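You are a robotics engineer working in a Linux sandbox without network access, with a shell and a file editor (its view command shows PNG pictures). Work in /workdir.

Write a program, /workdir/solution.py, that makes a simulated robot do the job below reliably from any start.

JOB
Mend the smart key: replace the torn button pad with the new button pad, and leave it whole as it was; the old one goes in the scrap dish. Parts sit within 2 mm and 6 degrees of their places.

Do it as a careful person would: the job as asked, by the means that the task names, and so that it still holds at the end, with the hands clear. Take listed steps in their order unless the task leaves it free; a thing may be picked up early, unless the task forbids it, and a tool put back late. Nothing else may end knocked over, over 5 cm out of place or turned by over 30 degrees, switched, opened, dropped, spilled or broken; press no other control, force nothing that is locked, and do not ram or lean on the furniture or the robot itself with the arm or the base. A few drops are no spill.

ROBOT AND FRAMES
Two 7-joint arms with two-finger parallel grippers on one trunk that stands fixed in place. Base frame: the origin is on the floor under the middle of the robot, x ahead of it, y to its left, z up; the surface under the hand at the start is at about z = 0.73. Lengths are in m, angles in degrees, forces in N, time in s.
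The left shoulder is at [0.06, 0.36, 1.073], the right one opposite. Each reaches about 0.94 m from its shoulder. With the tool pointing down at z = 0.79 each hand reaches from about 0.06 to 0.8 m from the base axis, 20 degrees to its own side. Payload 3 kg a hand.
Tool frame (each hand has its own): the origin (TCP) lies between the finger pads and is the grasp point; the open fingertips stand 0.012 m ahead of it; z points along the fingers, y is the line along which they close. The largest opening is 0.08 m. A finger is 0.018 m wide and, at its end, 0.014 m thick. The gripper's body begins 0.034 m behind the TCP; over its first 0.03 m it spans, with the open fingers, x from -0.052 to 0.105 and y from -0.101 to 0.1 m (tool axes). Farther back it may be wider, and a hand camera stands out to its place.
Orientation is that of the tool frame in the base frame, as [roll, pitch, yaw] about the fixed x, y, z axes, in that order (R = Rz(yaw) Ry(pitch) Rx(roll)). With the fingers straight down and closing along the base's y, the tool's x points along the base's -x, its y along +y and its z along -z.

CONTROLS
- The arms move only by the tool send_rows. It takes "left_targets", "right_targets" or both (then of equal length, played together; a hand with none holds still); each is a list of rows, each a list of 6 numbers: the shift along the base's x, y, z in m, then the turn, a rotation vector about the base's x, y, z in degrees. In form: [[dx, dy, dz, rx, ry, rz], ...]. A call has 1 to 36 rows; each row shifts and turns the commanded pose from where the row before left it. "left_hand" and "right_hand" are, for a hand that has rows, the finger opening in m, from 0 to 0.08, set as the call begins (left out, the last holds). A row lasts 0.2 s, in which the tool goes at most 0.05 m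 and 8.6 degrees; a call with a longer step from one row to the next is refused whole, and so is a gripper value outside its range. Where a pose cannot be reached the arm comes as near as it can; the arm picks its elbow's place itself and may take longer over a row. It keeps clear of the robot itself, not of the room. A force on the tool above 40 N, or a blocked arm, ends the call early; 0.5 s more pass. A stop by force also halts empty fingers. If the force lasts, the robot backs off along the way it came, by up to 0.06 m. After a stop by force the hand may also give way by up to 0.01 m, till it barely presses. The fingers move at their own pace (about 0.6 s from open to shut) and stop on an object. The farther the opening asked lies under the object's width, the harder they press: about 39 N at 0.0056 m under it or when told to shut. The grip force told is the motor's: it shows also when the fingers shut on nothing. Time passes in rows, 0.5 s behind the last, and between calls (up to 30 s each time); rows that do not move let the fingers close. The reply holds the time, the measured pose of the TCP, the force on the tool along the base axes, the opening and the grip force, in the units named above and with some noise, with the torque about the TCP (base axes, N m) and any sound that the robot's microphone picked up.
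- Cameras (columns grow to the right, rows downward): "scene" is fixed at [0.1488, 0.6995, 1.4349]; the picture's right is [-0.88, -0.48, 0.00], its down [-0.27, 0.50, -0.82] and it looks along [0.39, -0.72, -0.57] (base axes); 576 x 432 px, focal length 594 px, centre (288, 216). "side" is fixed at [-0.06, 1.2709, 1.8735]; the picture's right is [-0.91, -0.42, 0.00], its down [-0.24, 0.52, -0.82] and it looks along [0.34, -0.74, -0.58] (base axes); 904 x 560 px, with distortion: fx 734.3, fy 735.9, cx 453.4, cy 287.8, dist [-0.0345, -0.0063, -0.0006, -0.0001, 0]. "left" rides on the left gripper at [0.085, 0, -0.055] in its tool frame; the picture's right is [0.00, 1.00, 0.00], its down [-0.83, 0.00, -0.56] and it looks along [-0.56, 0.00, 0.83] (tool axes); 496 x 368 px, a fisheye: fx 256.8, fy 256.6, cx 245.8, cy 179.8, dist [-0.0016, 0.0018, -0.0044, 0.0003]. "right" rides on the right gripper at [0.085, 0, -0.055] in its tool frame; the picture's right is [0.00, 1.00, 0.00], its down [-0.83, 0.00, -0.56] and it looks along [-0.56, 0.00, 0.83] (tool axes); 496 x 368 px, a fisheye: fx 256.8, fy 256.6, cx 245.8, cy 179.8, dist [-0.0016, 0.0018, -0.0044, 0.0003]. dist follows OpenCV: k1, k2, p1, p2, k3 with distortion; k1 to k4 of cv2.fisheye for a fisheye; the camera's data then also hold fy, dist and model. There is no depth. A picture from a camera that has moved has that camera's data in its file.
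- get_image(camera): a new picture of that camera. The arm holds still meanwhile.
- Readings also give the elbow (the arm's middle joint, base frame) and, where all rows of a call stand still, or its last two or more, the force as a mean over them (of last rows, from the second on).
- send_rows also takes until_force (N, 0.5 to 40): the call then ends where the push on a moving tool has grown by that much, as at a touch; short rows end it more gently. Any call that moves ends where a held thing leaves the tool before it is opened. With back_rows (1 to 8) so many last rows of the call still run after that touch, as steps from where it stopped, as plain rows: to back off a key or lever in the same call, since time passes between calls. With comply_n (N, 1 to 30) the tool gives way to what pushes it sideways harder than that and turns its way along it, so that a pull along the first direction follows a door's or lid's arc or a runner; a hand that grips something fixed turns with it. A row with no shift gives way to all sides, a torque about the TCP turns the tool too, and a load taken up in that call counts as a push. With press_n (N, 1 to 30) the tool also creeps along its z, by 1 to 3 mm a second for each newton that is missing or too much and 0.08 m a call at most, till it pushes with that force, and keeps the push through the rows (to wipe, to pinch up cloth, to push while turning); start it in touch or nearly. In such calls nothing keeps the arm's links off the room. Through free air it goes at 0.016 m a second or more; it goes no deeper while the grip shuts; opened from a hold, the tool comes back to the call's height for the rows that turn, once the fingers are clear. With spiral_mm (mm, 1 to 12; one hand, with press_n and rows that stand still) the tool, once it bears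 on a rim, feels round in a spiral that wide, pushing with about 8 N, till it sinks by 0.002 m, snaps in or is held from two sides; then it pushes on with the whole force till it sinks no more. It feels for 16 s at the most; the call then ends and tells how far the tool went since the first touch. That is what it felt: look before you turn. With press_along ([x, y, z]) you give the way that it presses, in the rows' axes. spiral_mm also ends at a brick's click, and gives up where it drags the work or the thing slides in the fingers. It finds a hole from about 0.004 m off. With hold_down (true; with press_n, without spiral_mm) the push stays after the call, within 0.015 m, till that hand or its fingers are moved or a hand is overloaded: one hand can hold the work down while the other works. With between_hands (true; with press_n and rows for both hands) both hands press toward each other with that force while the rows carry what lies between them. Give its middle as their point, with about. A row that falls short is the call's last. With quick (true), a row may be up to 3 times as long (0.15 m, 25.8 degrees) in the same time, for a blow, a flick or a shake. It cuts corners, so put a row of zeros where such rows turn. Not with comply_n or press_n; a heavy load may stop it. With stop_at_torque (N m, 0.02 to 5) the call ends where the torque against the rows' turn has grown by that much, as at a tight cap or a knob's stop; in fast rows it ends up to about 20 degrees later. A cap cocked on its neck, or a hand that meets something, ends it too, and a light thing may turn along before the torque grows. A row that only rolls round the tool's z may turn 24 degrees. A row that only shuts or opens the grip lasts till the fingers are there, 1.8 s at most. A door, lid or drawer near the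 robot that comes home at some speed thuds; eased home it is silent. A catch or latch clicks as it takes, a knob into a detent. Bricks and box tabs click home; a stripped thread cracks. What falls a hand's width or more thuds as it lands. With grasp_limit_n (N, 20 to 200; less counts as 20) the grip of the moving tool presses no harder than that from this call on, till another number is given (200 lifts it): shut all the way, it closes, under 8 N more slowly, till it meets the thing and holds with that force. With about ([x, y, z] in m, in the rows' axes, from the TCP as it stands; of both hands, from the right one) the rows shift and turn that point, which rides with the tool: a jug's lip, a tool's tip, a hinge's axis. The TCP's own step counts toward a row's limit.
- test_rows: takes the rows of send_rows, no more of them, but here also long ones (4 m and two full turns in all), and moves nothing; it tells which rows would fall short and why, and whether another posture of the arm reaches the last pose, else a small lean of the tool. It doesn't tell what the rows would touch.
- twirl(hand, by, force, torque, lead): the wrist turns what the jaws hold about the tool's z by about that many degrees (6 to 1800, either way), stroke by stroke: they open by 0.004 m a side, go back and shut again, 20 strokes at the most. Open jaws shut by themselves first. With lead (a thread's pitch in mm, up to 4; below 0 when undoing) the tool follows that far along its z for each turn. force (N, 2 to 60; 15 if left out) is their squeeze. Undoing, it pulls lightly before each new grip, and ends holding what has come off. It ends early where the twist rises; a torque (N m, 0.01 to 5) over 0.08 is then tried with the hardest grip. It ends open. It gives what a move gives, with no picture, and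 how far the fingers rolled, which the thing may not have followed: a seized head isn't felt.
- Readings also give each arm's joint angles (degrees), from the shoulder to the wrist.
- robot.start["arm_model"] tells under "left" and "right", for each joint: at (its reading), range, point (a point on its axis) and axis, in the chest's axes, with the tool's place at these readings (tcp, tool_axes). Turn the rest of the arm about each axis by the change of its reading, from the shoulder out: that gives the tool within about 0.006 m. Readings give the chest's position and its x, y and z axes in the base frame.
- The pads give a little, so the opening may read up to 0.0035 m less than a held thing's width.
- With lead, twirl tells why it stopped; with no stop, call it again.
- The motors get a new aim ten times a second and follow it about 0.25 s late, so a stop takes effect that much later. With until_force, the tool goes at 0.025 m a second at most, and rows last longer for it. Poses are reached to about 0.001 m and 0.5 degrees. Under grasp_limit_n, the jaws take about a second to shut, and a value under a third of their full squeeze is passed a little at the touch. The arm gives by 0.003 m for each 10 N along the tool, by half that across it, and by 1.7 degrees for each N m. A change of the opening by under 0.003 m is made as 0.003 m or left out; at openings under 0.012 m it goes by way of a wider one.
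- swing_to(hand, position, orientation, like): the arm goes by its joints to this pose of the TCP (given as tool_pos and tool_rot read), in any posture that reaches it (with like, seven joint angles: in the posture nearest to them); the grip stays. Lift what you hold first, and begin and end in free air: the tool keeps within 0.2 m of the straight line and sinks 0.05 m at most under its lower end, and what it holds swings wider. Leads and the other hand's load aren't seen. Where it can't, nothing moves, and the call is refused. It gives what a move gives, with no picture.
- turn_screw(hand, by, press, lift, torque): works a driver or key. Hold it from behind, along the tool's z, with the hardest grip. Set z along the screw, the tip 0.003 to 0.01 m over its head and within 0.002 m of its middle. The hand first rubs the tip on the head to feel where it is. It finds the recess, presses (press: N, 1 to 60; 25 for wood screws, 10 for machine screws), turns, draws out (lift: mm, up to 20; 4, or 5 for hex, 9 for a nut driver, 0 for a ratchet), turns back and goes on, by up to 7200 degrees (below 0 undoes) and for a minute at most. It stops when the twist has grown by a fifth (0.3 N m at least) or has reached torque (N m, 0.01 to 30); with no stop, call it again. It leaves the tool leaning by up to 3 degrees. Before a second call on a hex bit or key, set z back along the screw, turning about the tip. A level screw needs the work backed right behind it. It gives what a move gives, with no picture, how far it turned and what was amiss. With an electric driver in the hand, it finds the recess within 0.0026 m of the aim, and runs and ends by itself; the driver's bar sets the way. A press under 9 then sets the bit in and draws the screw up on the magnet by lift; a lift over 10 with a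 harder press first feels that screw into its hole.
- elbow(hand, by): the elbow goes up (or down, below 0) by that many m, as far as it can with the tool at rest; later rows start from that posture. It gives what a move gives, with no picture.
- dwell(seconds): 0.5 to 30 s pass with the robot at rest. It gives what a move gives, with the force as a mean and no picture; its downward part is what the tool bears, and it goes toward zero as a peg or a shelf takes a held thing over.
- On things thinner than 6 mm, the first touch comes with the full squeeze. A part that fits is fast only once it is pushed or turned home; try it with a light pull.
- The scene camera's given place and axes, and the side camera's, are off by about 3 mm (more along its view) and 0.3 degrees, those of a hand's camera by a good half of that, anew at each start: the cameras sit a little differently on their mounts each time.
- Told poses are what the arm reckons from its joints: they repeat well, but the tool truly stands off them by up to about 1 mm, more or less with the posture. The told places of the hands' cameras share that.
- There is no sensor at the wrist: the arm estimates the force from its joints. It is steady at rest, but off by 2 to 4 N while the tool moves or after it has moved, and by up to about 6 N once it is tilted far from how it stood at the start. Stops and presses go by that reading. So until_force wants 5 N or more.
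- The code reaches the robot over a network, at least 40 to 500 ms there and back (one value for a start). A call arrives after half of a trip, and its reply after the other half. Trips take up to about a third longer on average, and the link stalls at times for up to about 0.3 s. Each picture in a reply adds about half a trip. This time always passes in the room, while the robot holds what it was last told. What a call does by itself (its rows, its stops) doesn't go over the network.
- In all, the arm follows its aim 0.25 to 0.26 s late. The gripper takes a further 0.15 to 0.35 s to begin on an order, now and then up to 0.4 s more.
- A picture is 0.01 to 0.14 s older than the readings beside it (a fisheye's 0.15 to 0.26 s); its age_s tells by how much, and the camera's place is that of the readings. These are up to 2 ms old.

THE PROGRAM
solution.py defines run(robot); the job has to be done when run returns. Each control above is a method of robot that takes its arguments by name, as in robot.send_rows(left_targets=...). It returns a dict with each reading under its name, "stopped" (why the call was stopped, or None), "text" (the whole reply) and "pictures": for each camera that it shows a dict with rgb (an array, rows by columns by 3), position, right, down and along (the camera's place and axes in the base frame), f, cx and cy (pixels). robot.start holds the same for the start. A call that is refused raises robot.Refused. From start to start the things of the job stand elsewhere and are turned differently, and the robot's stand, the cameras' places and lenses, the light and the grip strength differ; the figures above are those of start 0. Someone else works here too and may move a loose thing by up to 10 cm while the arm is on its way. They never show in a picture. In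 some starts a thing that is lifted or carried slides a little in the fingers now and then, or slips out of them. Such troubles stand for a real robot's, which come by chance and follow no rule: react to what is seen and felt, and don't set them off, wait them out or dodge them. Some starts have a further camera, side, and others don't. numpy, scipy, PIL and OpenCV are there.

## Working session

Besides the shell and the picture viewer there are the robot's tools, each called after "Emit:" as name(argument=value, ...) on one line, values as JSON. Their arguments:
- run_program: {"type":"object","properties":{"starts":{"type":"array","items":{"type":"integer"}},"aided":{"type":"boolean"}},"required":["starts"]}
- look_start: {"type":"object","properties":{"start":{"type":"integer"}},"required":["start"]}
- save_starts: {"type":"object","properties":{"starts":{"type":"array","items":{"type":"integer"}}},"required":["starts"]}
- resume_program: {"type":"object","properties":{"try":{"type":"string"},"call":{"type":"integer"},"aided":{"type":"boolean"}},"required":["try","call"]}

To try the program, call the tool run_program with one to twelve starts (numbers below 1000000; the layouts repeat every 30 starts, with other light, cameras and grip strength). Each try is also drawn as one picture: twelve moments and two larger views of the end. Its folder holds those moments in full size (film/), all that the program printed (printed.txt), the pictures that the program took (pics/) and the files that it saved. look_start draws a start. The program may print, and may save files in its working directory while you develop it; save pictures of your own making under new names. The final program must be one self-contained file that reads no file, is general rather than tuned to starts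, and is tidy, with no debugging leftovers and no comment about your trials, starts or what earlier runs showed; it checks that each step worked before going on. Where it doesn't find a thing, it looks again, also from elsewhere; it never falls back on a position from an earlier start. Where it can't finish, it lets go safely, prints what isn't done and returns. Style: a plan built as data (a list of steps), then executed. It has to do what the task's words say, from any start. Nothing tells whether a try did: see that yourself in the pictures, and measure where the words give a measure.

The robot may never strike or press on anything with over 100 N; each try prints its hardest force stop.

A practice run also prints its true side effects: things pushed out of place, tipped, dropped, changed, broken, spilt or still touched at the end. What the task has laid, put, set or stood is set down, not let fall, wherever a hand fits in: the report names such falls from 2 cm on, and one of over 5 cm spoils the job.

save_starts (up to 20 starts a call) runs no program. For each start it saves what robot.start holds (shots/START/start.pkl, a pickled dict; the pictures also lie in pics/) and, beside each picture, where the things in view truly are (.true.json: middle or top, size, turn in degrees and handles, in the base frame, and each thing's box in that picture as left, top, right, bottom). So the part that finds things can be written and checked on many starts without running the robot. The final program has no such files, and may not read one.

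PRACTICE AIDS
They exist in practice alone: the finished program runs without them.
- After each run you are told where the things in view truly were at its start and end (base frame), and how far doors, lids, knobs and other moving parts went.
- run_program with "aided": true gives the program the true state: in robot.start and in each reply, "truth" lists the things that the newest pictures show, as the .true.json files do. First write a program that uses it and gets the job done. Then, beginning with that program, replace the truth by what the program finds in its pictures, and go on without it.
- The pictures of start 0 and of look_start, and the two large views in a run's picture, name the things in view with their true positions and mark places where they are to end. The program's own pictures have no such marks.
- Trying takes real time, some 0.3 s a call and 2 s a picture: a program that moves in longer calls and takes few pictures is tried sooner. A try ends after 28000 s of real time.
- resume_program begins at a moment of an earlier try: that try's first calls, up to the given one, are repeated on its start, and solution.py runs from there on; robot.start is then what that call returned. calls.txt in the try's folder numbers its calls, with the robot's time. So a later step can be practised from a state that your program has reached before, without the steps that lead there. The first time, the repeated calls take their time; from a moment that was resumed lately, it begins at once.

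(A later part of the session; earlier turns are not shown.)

Emit:
run_program(starts=[115,116,117,118,119,120,121,122,123])

```text
start 115: the program ran to its end; ended at 510 s after 286 calls; force stops 0; side effects: none; picture: runs/076_start115/film.png
truly, at the start (base frame, m): new button pad middle [0.42, -0.011, 0.747], turned -87.0 degrees; smart key cover middle [0.515, 0.04, 0.763], turned -90.0 degrees; scrap top [0.64, 0.031, 0.734], turned -85.0 degrees; polishing cloth middle [0.557, 0.403, 0.755], its own corners [[0.514, 0.378, 0.748], [0.568, 0.305, 0.733], [0.61, 0.402, 0.733], [0.494, 0.516, 0.733]], 22% lying open; open plastic bag middle [0.85, -0.145, 0.789]; smart key shell middle [0.515, 0.047, 0.757], turned -90.0 degrees; small plastic bag middle [0.858, -0.251, 0.744]; smart key leaflet middle [0.847, 0.185, 0.863], turned -91.0 degrees; small plastic bag middle [0.863, -0.335, 0.744]; scrap dish middle [0.64, 0.031, 0.74], turned -85.0 degrees; pad rest middle [0.42, -0.011, 0.738], turned -87.0 degrees
truly, at the end (base frame, m): new button pad middle [0.516, 0.04, 0.755], turned -90.0 degrees; smart key cover middle [0.515, 0.04, 0.763], turned -90.0 degrees; torn button pad middle [0.642, 0.032, 0.737], turned -175.0 degrees; scrap top [0.64, 0.031, 0.734], turned -85.0 degrees; smart key shell middle [0.515, 0.046, 0.757], turned -90.0 degrees; scrap dish middle [0.64, 0.031, 0.74], turned -85.0 degrees; pad rest middle [0.42, -0.011, 0.738], turned -86.0 degrees; polishing cloth middle [0.557, 0.403, 0.755], its own corners [[0.514, 0.378, 0.748], [0.568, 0.305, 0.733], [0.61, 0.402, 0.733], [0.494, 0.516, 0.733]], 22% lying open; care kit case middle [0.5, 0.695, 0.744], turned -90.0 degrees; smart key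 leaflet middle [0.847, 0.185, 0.863], turned -91.0 degrees; open plastic bag middle [0.85, -0.145, 0.789]
The key is mended.

start 116: the program ran to its end; ended at 405 s after 266 calls; force stops 0; side effects: none; picture: runs/076_start116/film.png
truly, at the start (base frame, m): new button pad middle [0.497, -0.007, 0.747], turned -78.0 degrees; smart key cover middle [0.565, -0.01, 0.763], turned -90.0 degrees; scrap top [0.652, -0.001, 0.734], turned -71.0 degrees; polishing cloth middle [0.607, 0.353, 0.755], its own corners [[0.564, 0.328, 0.748], [0.618, 0.255, 0.733], [0.66, 0.352, 0.733], [0.544, 0.466, 0.733]], 22% lying open; smart key shell middle [0.565, -0.003, 0.757], turned -90.0 degrees; pad rest middle [0.497, -0.007, 0.738], turned -78.0 degrees; scrap dish middle [0.652, -0.001, 0.74], turned -71.0 degrees; smart key leaflet middle [0.895, 0.155, 0.863], turned -91.0 degrees; open plastic bag middle [0.9, -0.195, 0.789]
truly, at the end (base frame, m): new button pad middle [0.566, -0.01, 0.755], turned -91.0 degrees; smart key cover middle [0.566, -0.01, 0.763], turned -89.0 degrees; torn button pad middle [0.652, -0.001, 0.737], turned -161.0 degrees; scrap top [0.653, -0.001, 0.734], turned -71.0 degrees; smart key shell middle [0.566, -0.004, 0.757], turned -90.0 degrees; pad rest middle [0.497, -0.007, 0.738], turned -78.0 degrees; scrap dish middle [0.653, -0.001, 0.74], turned -71.0 degrees; care kit case middle [0.55, 0.645, 0.744], turned -90.0 degrees; smart key leaflet middle [0.895, 0.155, 0.863], turned -91.0 degrees; polishing cloth middle [0.607, 0.353, 0.755], its own corners [[0.564, 0.328, 0.748], [0.618, 0.255, 0.733], [0.66, 0.352, 0.733], [0.544, 0.466, 0.733]], 22% lying open; open plastic bag middle [0.9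, -0.195, 0.789]
The key is mended.

start 117: the program ran to its end; ended at 403 s after 254 calls; force stops 0; side effects: none; picture: runs/076_start117/film.png
truly, at the start (base frame, m): new button pad middle [0.409, 0.029, 0.747], turned -92.0 degrees; smart key cover middle [0.465, 0.04, 0.763], turned -90.0 degrees; scrap top [0.584, 0.057, 0.734], turned -148.0 degrees; open plastic bag middle [0.8, -0.145, 0.789]; polishing cloth middle [0.507, 0.403, 0.755], its own corners [[0.464, 0.378, 0.748], [0.518, 0.305, 0.733], [0.56, 0.402, 0.733], [0.444, 0.516, 0.733]], 22% lying open; smart key shell middle [0.465, 0.047, 0.757], turned -90.0 degrees; scrap dish middle [0.584, 0.057, 0.74], turned -148.0 degrees; small plastic bag middle [0.808, -0.252, 0.744]; pad rest middle [0.409, 0.029, 0.738], turned -92.0 degrees; smart key leaflet middle [0.797, 0.215, 0.863], turned -90.0 degrees; small plastic bag middle [0.813, -0.335, 0.744]; yellow screwdriver middle [0.795, -0.457, 0.75], turned 92.0 degrees
truly, at the end (base frame, m): new button pad middle [0.466, 0.04, 0.755], turned -91.0 degrees; smart key cover middle [0.465, 0.04, 0.763], turned -91.0 degrees; torn button pad middle [0.583, 0.058, 0.737], turned -148.0 degrees; scrap top [0.583, 0.058, 0.734], turned -148.0 degrees; smart key shell middle [0.465, 0.046, 0.757], turned -91.0 degrees; pad rest middle [0.409, 0.029, 0.738], turned -92.0 degrees; scrap dish middle [0.583, 0.058, 0.74], turned -148.0 degrees; polishing cloth middle [0.507, 0.403, 0.755], its own corners [[0.464, 0.378, 0.748], [0.518, 0.305, 0.733], [0.56, 0.402, 0.733], [0.444, 0.516, 0.733]], 22% lying open; care kit case middle [0.45, 0.695, 0.744], turned -90.0 degrees; smart key leaflet middle [0.797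, 0.215, 0.863], turned -90.0 degrees; open plastic bag middle [0.8, -0.145, 0.789]
The key is mended.

start 118: the program ran to its end; ended at 505 s after 287 calls; force stops 0; side effects: none; picture: runs/076_start118/film.png
truly, at the start (base frame, m): new button pad middle [0.451, 0.016, 0.747], turned -78.0 degrees; smart key cover middle [0.565, 0.04, 0.763], turned -90.0 degrees; scrap top [0.667, 0.02, 0.734], turned -82.0 degrees; polishing cloth middle [0.607, 0.403, 0.755], its own corners [[0.564, 0.378, 0.748], [0.618, 0.305, 0.733], [0.66, 0.402, 0.733], [0.544, 0.516, 0.733]], 22% lying open; smart key shell middle [0.565, 0.047, 0.757], turned -90.0 degrees; pad rest middle [0.451, 0.016, 0.738], turned -78.0 degrees; scrap dish middle [0.667, 0.02, 0.74], turned -82.0 degrees; open plastic bag middle [0.9, -0.145, 0.789]
truly, at the end (base frame, m): new button pad middle [0.564, 0.039, 0.755], turned -89.0 degrees; smart key cover middle [0.564, 0.04, 0.763], turned -90.0 degrees; torn button pad middle [0.667, 0.019, 0.737], turned -172.0 degrees; scrap top [0.667, 0.02, 0.734], turned -82.0 degrees; smart key shell middle [0.564, 0.046, 0.757], turned -90.0 degrees; scrap dish middle [0.667, 0.02, 0.74], turned -82.0 degrees; pad rest middle [0.451, 0.016, 0.738], turned -78.0 degrees; care kit case middle [0.55, 0.695, 0.744], turned -90.0 degrees; smart key leaflet middle [0.892, 0.15, 0.863], turned -93.0 degrees; polishing cloth middle [0.607, 0.403, 0.755], its own corners [[0.564, 0.378, 0.748], [0.618, 0.305, 0.733], [0.66, 0.402, 0.733], [0.544, 0.516, 0.733]], 22% lying open; open plastic bag middle [0.9, -0.145, 0.789]
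The key is mended.

start 119: the program ran to its end; ended at 494 s after 270 calls; force stops 0; side effects: none; picture: runs/076_start119/film.png
truly, at the start (base frame, m): new button pad middle [0.356, 0.057, 0.747], turned -83.0 degrees; smart key cover middle [0.515, 0.04, 0.763], turned -90.0 degrees; scrap top [0.593, 0.021, 0.734], turned -92.0 degrees; smart key shell middle [0.515, 0.047, 0.757], turned -90.0 degrees; scrap dish middle [0.593, 0.021, 0.74], turned -92.0 degrees; polishing cloth middle [0.557, 0.403, 0.755], its own corners [[0.514, 0.378, 0.748], [0.568, 0.305, 0.733], [0.61, 0.401, 0.733], [0.494, 0.516, 0.733]], 22% lying open; open plastic bag middle [0.85, -0.145, 0.789]; pad rest middle [0.356, 0.057, 0.738], turned -83.0 degrees; small plastic bag middle [0.858, -0.252, 0.744]; small plastic bag middle [0.863, -0.335, 0.744]
truly, at the end (base frame, m): new button pad middle [0.514, 0.04, 0.755], turned -90.0 degrees; smart key cover middle [0.515, 0.039, 0.763], turned -90.0 degrees; torn button pad middle [0.592, 0.021, 0.737], turned 178.0 degrees; scrap top [0.594, 0.021, 0.734], turned -92.0 degrees; smart key shell middle [0.515, 0.046, 0.757], turned -89.0 degrees; scrap dish middle [0.594, 0.021, 0.74], turned -92.0 degrees; pad rest middle [0.355, 0.057, 0.738], turned -83.0 degrees; polishing cloth middle [0.557, 0.403, 0.755], its own corners [[0.514, 0.378, 0.748], [0.568, 0.305, 0.733], [0.61, 0.401, 0.733], [0.494, 0.516, 0.733]], 22% lying open; care kit case middle [0.5, 0.695, 0.744], turned -90.0 degrees; smart key leaflet middle [0.844, 0.186, 0.863], turned -93.0 degrees; open plastic bag middle [0.85, -0.145, 0.789]
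The key is mended.

start 120: the program ran to its end; ended at 396 s after 269 calls; force stops 0; side effects: none; picture: runs/076_start120/film.png
truly, at the start (base frame, m): new button pad middle [0.331, -0.014, 0.747], turned -62.0 degrees; smart key cover middle [0.465, -0.01, 0.763], turned -90.0 degrees; scrap top [0.607, -0.016, 0.734], turned -87.0 degrees; polishing cloth middle [0.507, 0.353, 0.755], its own corners [[0.464, 0.328, 0.748], [0.518, 0.255, 0.733], [0.56, 0.352, 0.733], [0.444, 0.466, 0.733]], 22% lying open; open plastic bag middle [0.8, -0.195, 0.789]; smart key shell middle [0.465, -0.003, 0.757], turned -90.0 degrees; scrap dish middle [0.607, -0.016, 0.74], turned -87.0 degrees; smart key leaflet middle [0.806, 0.136, 0.863], turned -91.0 degrees; small plastic bag middle [0.808, -0.302, 0.744]; small plastic bag middle [0.813, -0.385, 0.744]; pad rest middle [0.331, -0.014, 0.738], turned -62.0 degrees
truly, at the end (base frame, m): new button pad middle [0.466, -0.011, 0.755], turned -90.0 degrees; smart key cover middle [0.466, -0.011, 0.763], turned -90.0 degrees; torn button pad middle [0.606, -0.015, 0.737], turned -176.0 degrees; scrap top [0.608, -0.016, 0.734], turned -87.0 degrees; smart key shell middle [0.466, -0.004, 0.757], turned -90.0 degrees; pad rest middle [0.331, -0.013, 0.738], turned -62.0 degrees; scrap dish middle [0.608, -0.016, 0.74], turned -87.0 degrees; care kit case middle [0.45, 0.645, 0.744], turned -90.0 degrees; polishing cloth middle [0.507, 0.353, 0.755], its own corners [[0.464, 0.328, 0.748], [0.518, 0.255, 0.733], [0.56, 0.352, 0.733], [0.444, 0.466, 0.733]], 22% lying open; smart key leaflet middle [0.806, 0.136, 0.863], turned -91.0 degrees; open plastic bag middle [0.8, -0.195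, 0.789]
The key is mended.

start 121: the program ran to its end; ended at 432 s after 277 calls; force stops 0; side effects: none; picture: runs/076_start121/film.png
truly, at the start (base frame, m): new button pad middle [0.38, 0.006, 0.747], turned -115.0 degrees; smart key cover middle [0.465, -0.01, 0.763], turned -90.0 degrees; scrap top [0.552, -0.033, 0.734], turned -82.0 degrees; polishing cloth middle [0.507, 0.353, 0.755], its own corners [[0.464, 0.328, 0.748], [0.518, 0.255, 0.733], [0.56, 0.352, 0.733], [0.444, 0.466, 0.733]], 22% lying open; open plastic bag middle [0.8, -0.195, 0.789]; smart key leaflet middle [0.793, 0.108, 0.863], turned -90.0 degrees; smart key shell middle [0.465, -0.003, 0.757], turned -90.0 degrees; small plastic bag middle [0.808, -0.302, 0.744]; scrap dish middle [0.552, -0.033, 0.74], turned -82.0 degrees; small plastic bag middle [0.813, -0.385, 0.744]; pad rest middle [0.38, 0.006, 0.738], turned -115.0 degrees; yellow screwdriver middle [0.795, -0.507, 0.75], turned 92.0 degrees
truly, at the end (base frame, m): new button pad middle [0.466, -0.01, 0.755], turned -90.0 degrees; smart key cover middle [0.466, -0.011, 0.763], turned -90.0 degrees; torn button pad middle [0.551, -0.032, 0.737], turned -172.0 degrees; scrap top [0.553, -0.032, 0.734], turned -82.0 degrees; smart key shell middle [0.466, -0.004, 0.757], turned -90.0 degrees; pad rest middle [0.38, 0.007, 0.738], turned -115.0 degrees; scrap dish middle [0.553, -0.032, 0.74], turned -82.0 degrees; care kit case middle [0.45, 0.645, 0.744], turned -90.0 degrees; polishing cloth middle [0.507, 0.353, 0.755], its own corners [[0.464, 0.328, 0.748], [0.518, 0.255, 0.733], [0.56, 0.352, 0.733], [0.444, 0.466, 0.733]], 22% lying open; smart key leaflet middle [0.793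, 0.108, 0.863], turned -90.0 degrees; open plastic bag middle [0.8, -0.195, 0.789]
lay the cover on the mat: stopped in row 9 (right hand): the held thing left the tool; the commanded pose is now the measured one
The key is mended.

start 122: the program ran to its end; ended at 413 s after 272 calls; force stops 0; side effects: none; picture: runs/076_start122/film.png
truly, at the start (base frame, m): new button pad middle [0.496, -0.033, 0.747], turned -103.0 degrees; smart key cover middle [0.615, -0.01, 0.763], turned -90.0 degrees; scrap top [0.72, -0.034, 0.734], turned -105.0 degrees; polishing cloth middle [0.657, 0.353, 0.755], its own corners [[0.614, 0.328, 0.748], [0.668, 0.255, 0.733], [0.71, 0.352, 0.733], [0.594, 0.466, 0.733]], 22% lying open; smart key shell middle [0.615, -0.003, 0.757], turned -90.0 degrees; scrap dish middle [0.72, -0.034, 0.74], turned -105.0 degrees; pad rest middle [0.496, -0.033, 0.738], turned -103.0 degrees; open plastic bag middle [0.95, -0.195, 0.789]; smart key leaflet middle [0.952, 0.133, 0.863], turned -89.0 degrees; small plastic bag middle [0.958, -0.301, 0.744]; small plastic bag middle [0.963, -0.385, 0.744]
truly, at the end (base frame, m): new button pad middle [0.616, -0.01, 0.755], turned -90.0 degrees; smart key cover middle [0.615, -0.01, 0.763], turned -90.0 degrees; torn button pad middle [0.719, -0.034, 0.737], turned 165.0 degrees; scrap top [0.72, -0.034, 0.734], turned -105.0 degrees; smart key shell middle [0.615, -0.004, 0.757], turned -90.0 degrees; scrap dish middle [0.72, -0.034, 0.74], turned -105.0 degrees; pad rest middle [0.496, -0.033, 0.738], turned -103.0 degrees; care kit case middle [0.6, 0.645, 0.744], turned -90.0 degrees; smart key leaflet middle [0.952, 0.133, 0.863], turned -89.0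 degrees; polishing cloth middle [0.657, 0.353, 0.755], its own corners [[0.614, 0.328, 0.748], [0.668, 0.255, 0.733], [0.71, 0.352, 0.733], [0.594, 0.466, 0.733]], 22% lying open; open plastic bag middle [0.95, -0.195, 0.789]
The key is mended.

start 123: the program ran to its end; ended at 815 s after 521 calls; force stops 0; side effects: none; picture: runs/076_start123/film.png
truly, at the start (base frame, m): new button pad middle [0.326, 0.05, 0.747], turned -119.0 degrees; smart key cover middle [0.465, 0.09, 0.763], turned -90.0 degrees; scrap top [0.592, 0.126, 0.734], turned 142.0 degrees; polishing cloth middle [0.507, 0.453, 0.755], its own corners [[0.463, 0.428, 0.748], [0.518, 0.355, 0.733], [0.56, 0.452, 0.733], [0.444, 0.566, 0.733]], 22% lying open; smart key shell middle [0.465, 0.097, 0.757], turned -90.0 degrees; pad rest middle [0.326, 0.05, 0.738], turned -119.0 degrees; scrap dish middle [0.592, 0.126, 0.74], turned 142.0 degrees; smart key leaflet middle [0.805, 0.279, 0.863], turned -91.0 degrees; open plastic bag middle [0.8, -0.095, 0.789]; small plastic bag middle [0.808, -0.202, 0.744]
truly, at the end (base frame, m): new button pad middle [0.465, 0.091, 0.755], turned -90.0 degrees; smart key cover middle [0.466, 0.091, 0.763], turned -90.0 degrees; torn button pad middle [0.589, 0.127, 0.737], turned 142.0 degrees; scrap top [0.59, 0.128, 0.734], turned 141.0 degrees; smart key shell middle [0.466, 0.097, 0.757], turned -90.0 degrees; scrap dish middle [0.59, 0.128, 0.74], turned 141.0 degrees; pad rest middle [0.326, 0.05, 0.738], turned -119.0 degrees; polishing cloth middle [0.507, 0.453, 0.755], its own corners [[0.463, 0.428, 0.748], [0.518, 0.355, 0.733], [0.56, 0.452, 0.733], [0.444, 0.566, 0.733]], 22% lying open; care kit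 case middle [0.45, 0.745, 0.744], turned -90.0 degrees; smart key leaflet middle [0.805, 0.279, 0.863], turned -91.0 degrees; open plastic bag middle [0.8, -0.095, 0.789]
put the torn pad in the scrap dish: stopped in row 5 (right hand): the held thing left the tool; the commanded pose is now the measured one
put the torn pad in the scrap dish: the fingers have not caught the torn pad
seat the new pad: stopped in row 10 (right hand): the held thing left the tool; the commanded pose is now the measured one
seat the board and the carrier: the stack is not in its seat
The key is mended.
```

```bash
cd /workdir && cmp solution.py final_v8.py && echo "solution.py == final_v8.py" && for d in runs/07[456]_start*; do cmp -s $d/solution.py solution.py || echo "differs $d"; done; grep -c . /dev/null; echo "--- retries"; grep -v "The key is mended" runs/07[456]_start*/printed.txt | cut -c6-140; echo "--- drops:"; grep -h "left the tool" runs/07[456]_start*/printed.txt | wc -l; grep -l "left the tool" runs/07[456]_start*/printed.txt | wc -l
python3 - <<'P'
import glob,cv2,numpy as np,os
fs=sorted(glob.glob('/workdir/runs/076_start123/pics/*_right.png'),key=lambda f:int(os.path.basename(f).split('_')[0]))[-20:]
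ims=[]
for f in fs:
    im=cv2.imread(f)[40:300,110:390]; im=cv2.resize(im,None,fx=1.1,fy=1.1,interpolation=cv2.INTER_CUBIC)
    cv2.putText(im,os.path.basename(f)[:4],(4,16),0,0.55,(0,255,255),1,cv2.LINE_AA); ims.append(im)
cv2.imwrite('/workdir/v/s123.png',np.vstack([np.hstack(ims[i:i+5]) for i in range(0,20,5)]))
P
```

```text
solution.py == final_v8.py
0
--- retries
074_start104/printed.txt:put the torn pad in the scrap dish: stopped in row 11 (right hand): the held thing left the tool; the commande
074_start104/printed.txt:seat the new pad: stopped in row 4 (right hand): the held thing left the tool; the commanded pose is now the m
074_start104/printed.txt:seat the cover: stopped in row 3 (right hand): the held thing left the tool; the commanded pose is now the mea
074_start95/printed.txt:put the torn pad in the scrap dish: stopped in row 4 (right hand): the held thing left the tool; the commanded 
074_start95/printed.txt:seat the new pad: stopped in row 9 (right hand): the held thing left the tool; the commanded pose is now the me
074_start98/printed.txt:put the torn pad in the scrap dish: stopped in row 5 (right hand): the held thing left the tool; the commanded 
075_start106/printed.txt:lay the cover on the mat: stopped in row 11 (right hand): the held thing left the tool; the commanded pose is 
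075_start113/printed.txt:put the torn pad in the scrap dish: stopped in row 4 (right hand): the held thing left the tool; the commanded
075_start113/printed.txt:seat the cover: stopped in row 7 (right hand): the held thing left the tool; the commanded pose is now the mea
076_start121/printed.txt:lay the cover on the mat: stopped in row 9 (right hand): the held thing left the tool; the commanded pose is n
076_start123/printed.txt:put the torn pad in the scrap dish: stopped in row 5 (right hand): the held thing left the tool; the commanded
076_start123/printed.txt:put the torn pad in the scrap dish: the fingers have not caught the torn pad
076_start123/printed.txt:seat the new pad: stopped in row 10 (right hand): the held thing left the tool; the commanded pose is now the 
076_start123/printed.txt:seat the board and the carrier: the stack is not in its seat
--- drops:
12
7
```

View /workdir/v/s123.png

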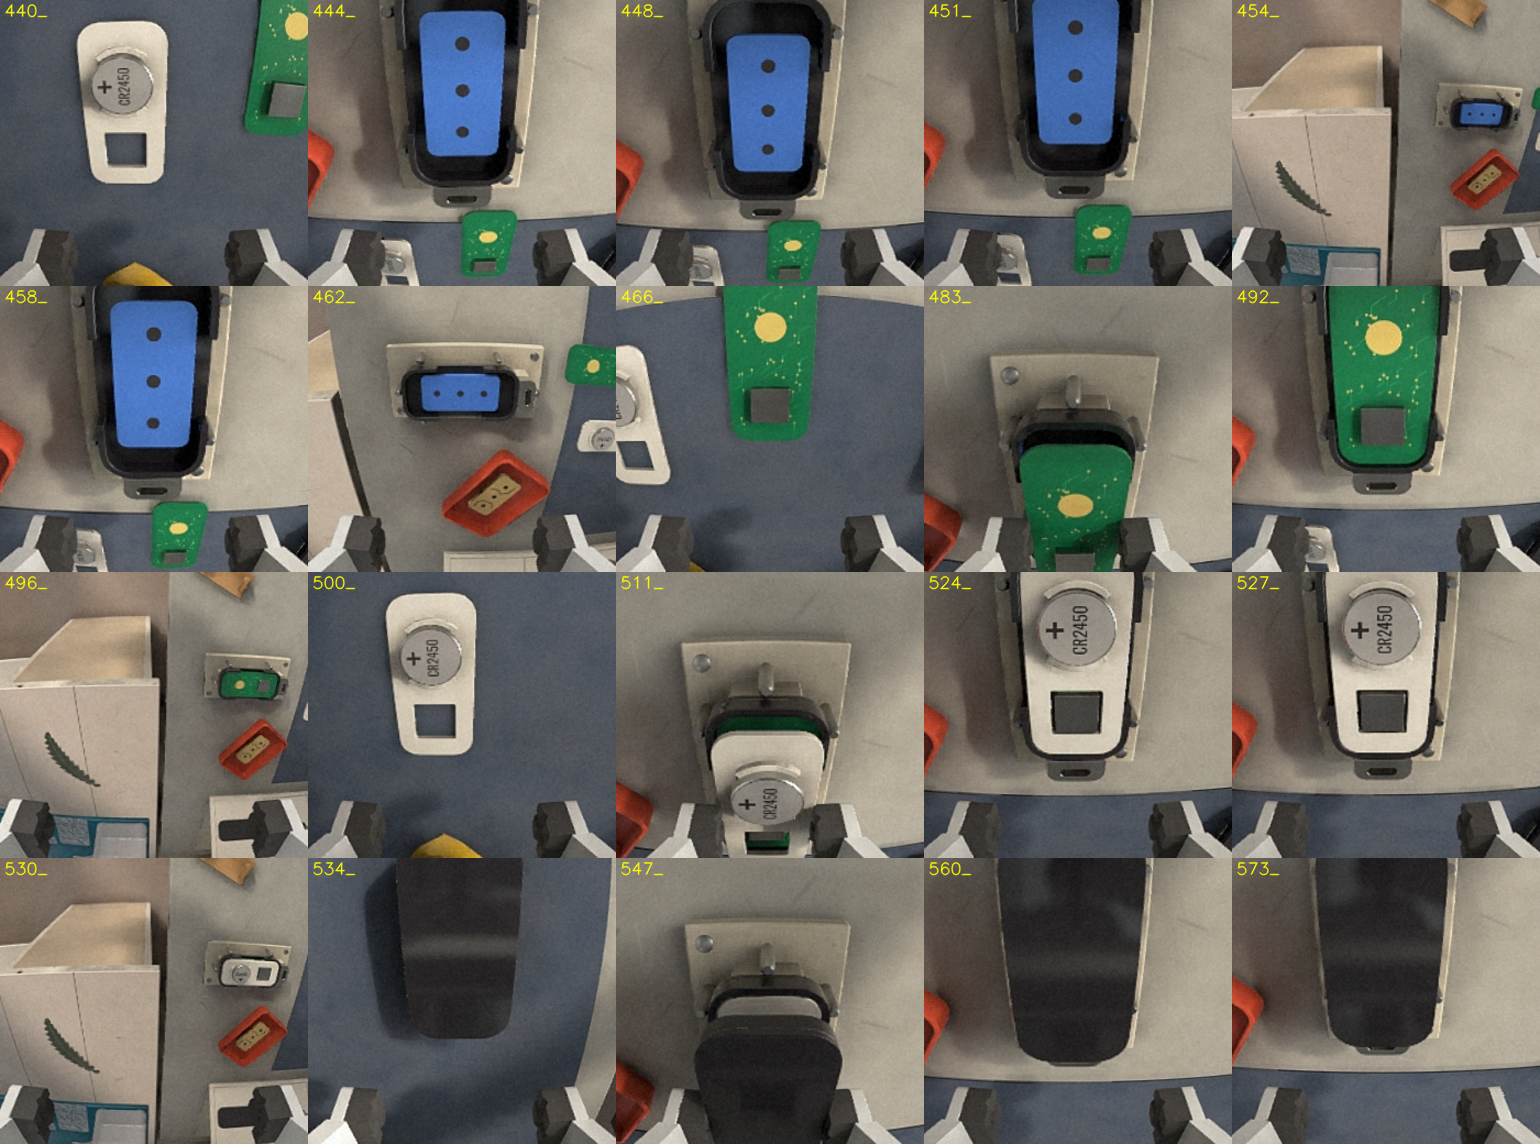

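View /workdir/runs/076_start123/film.png

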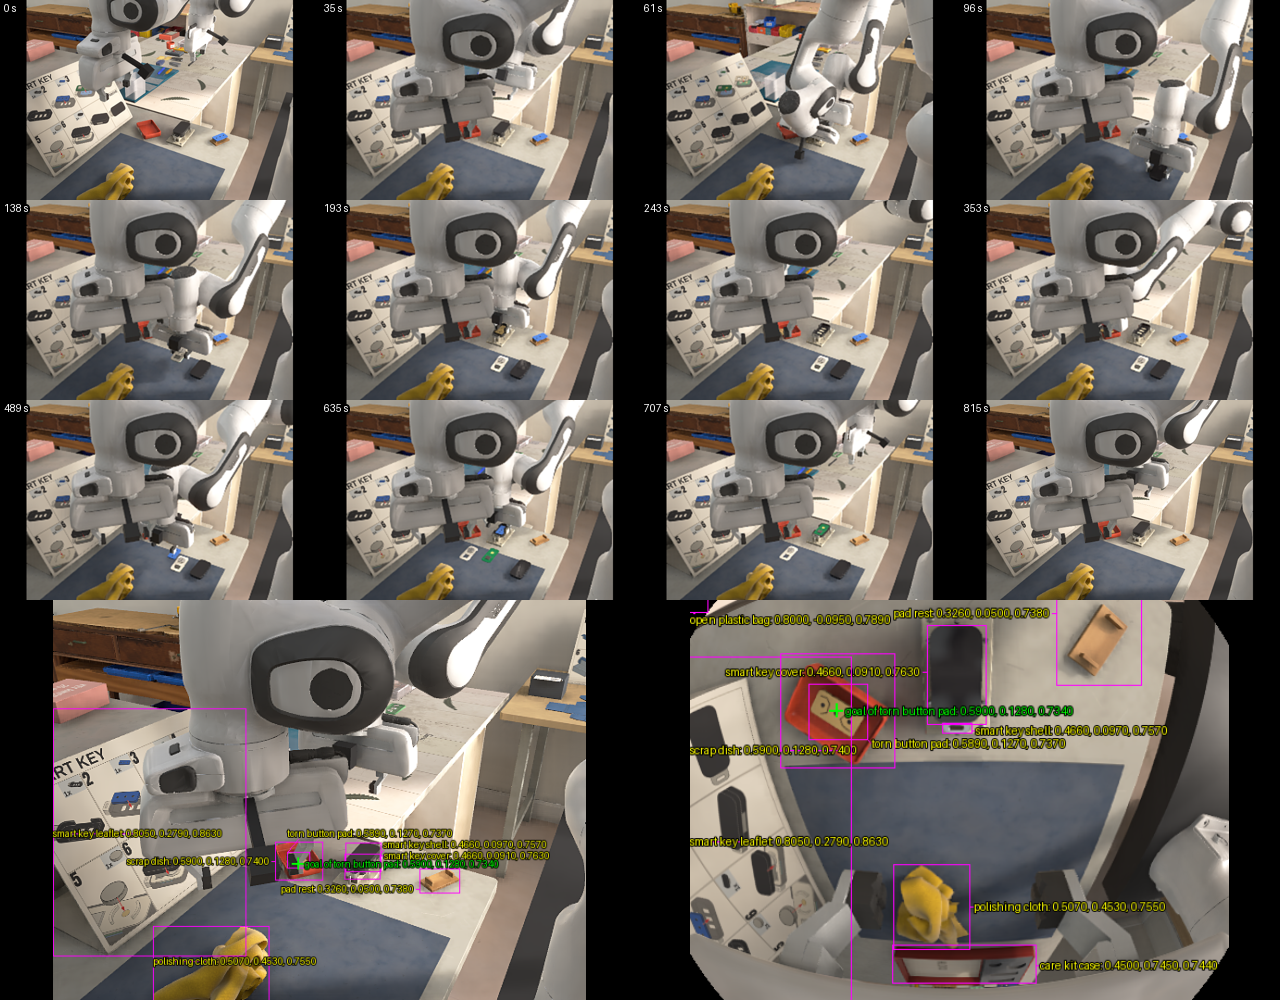

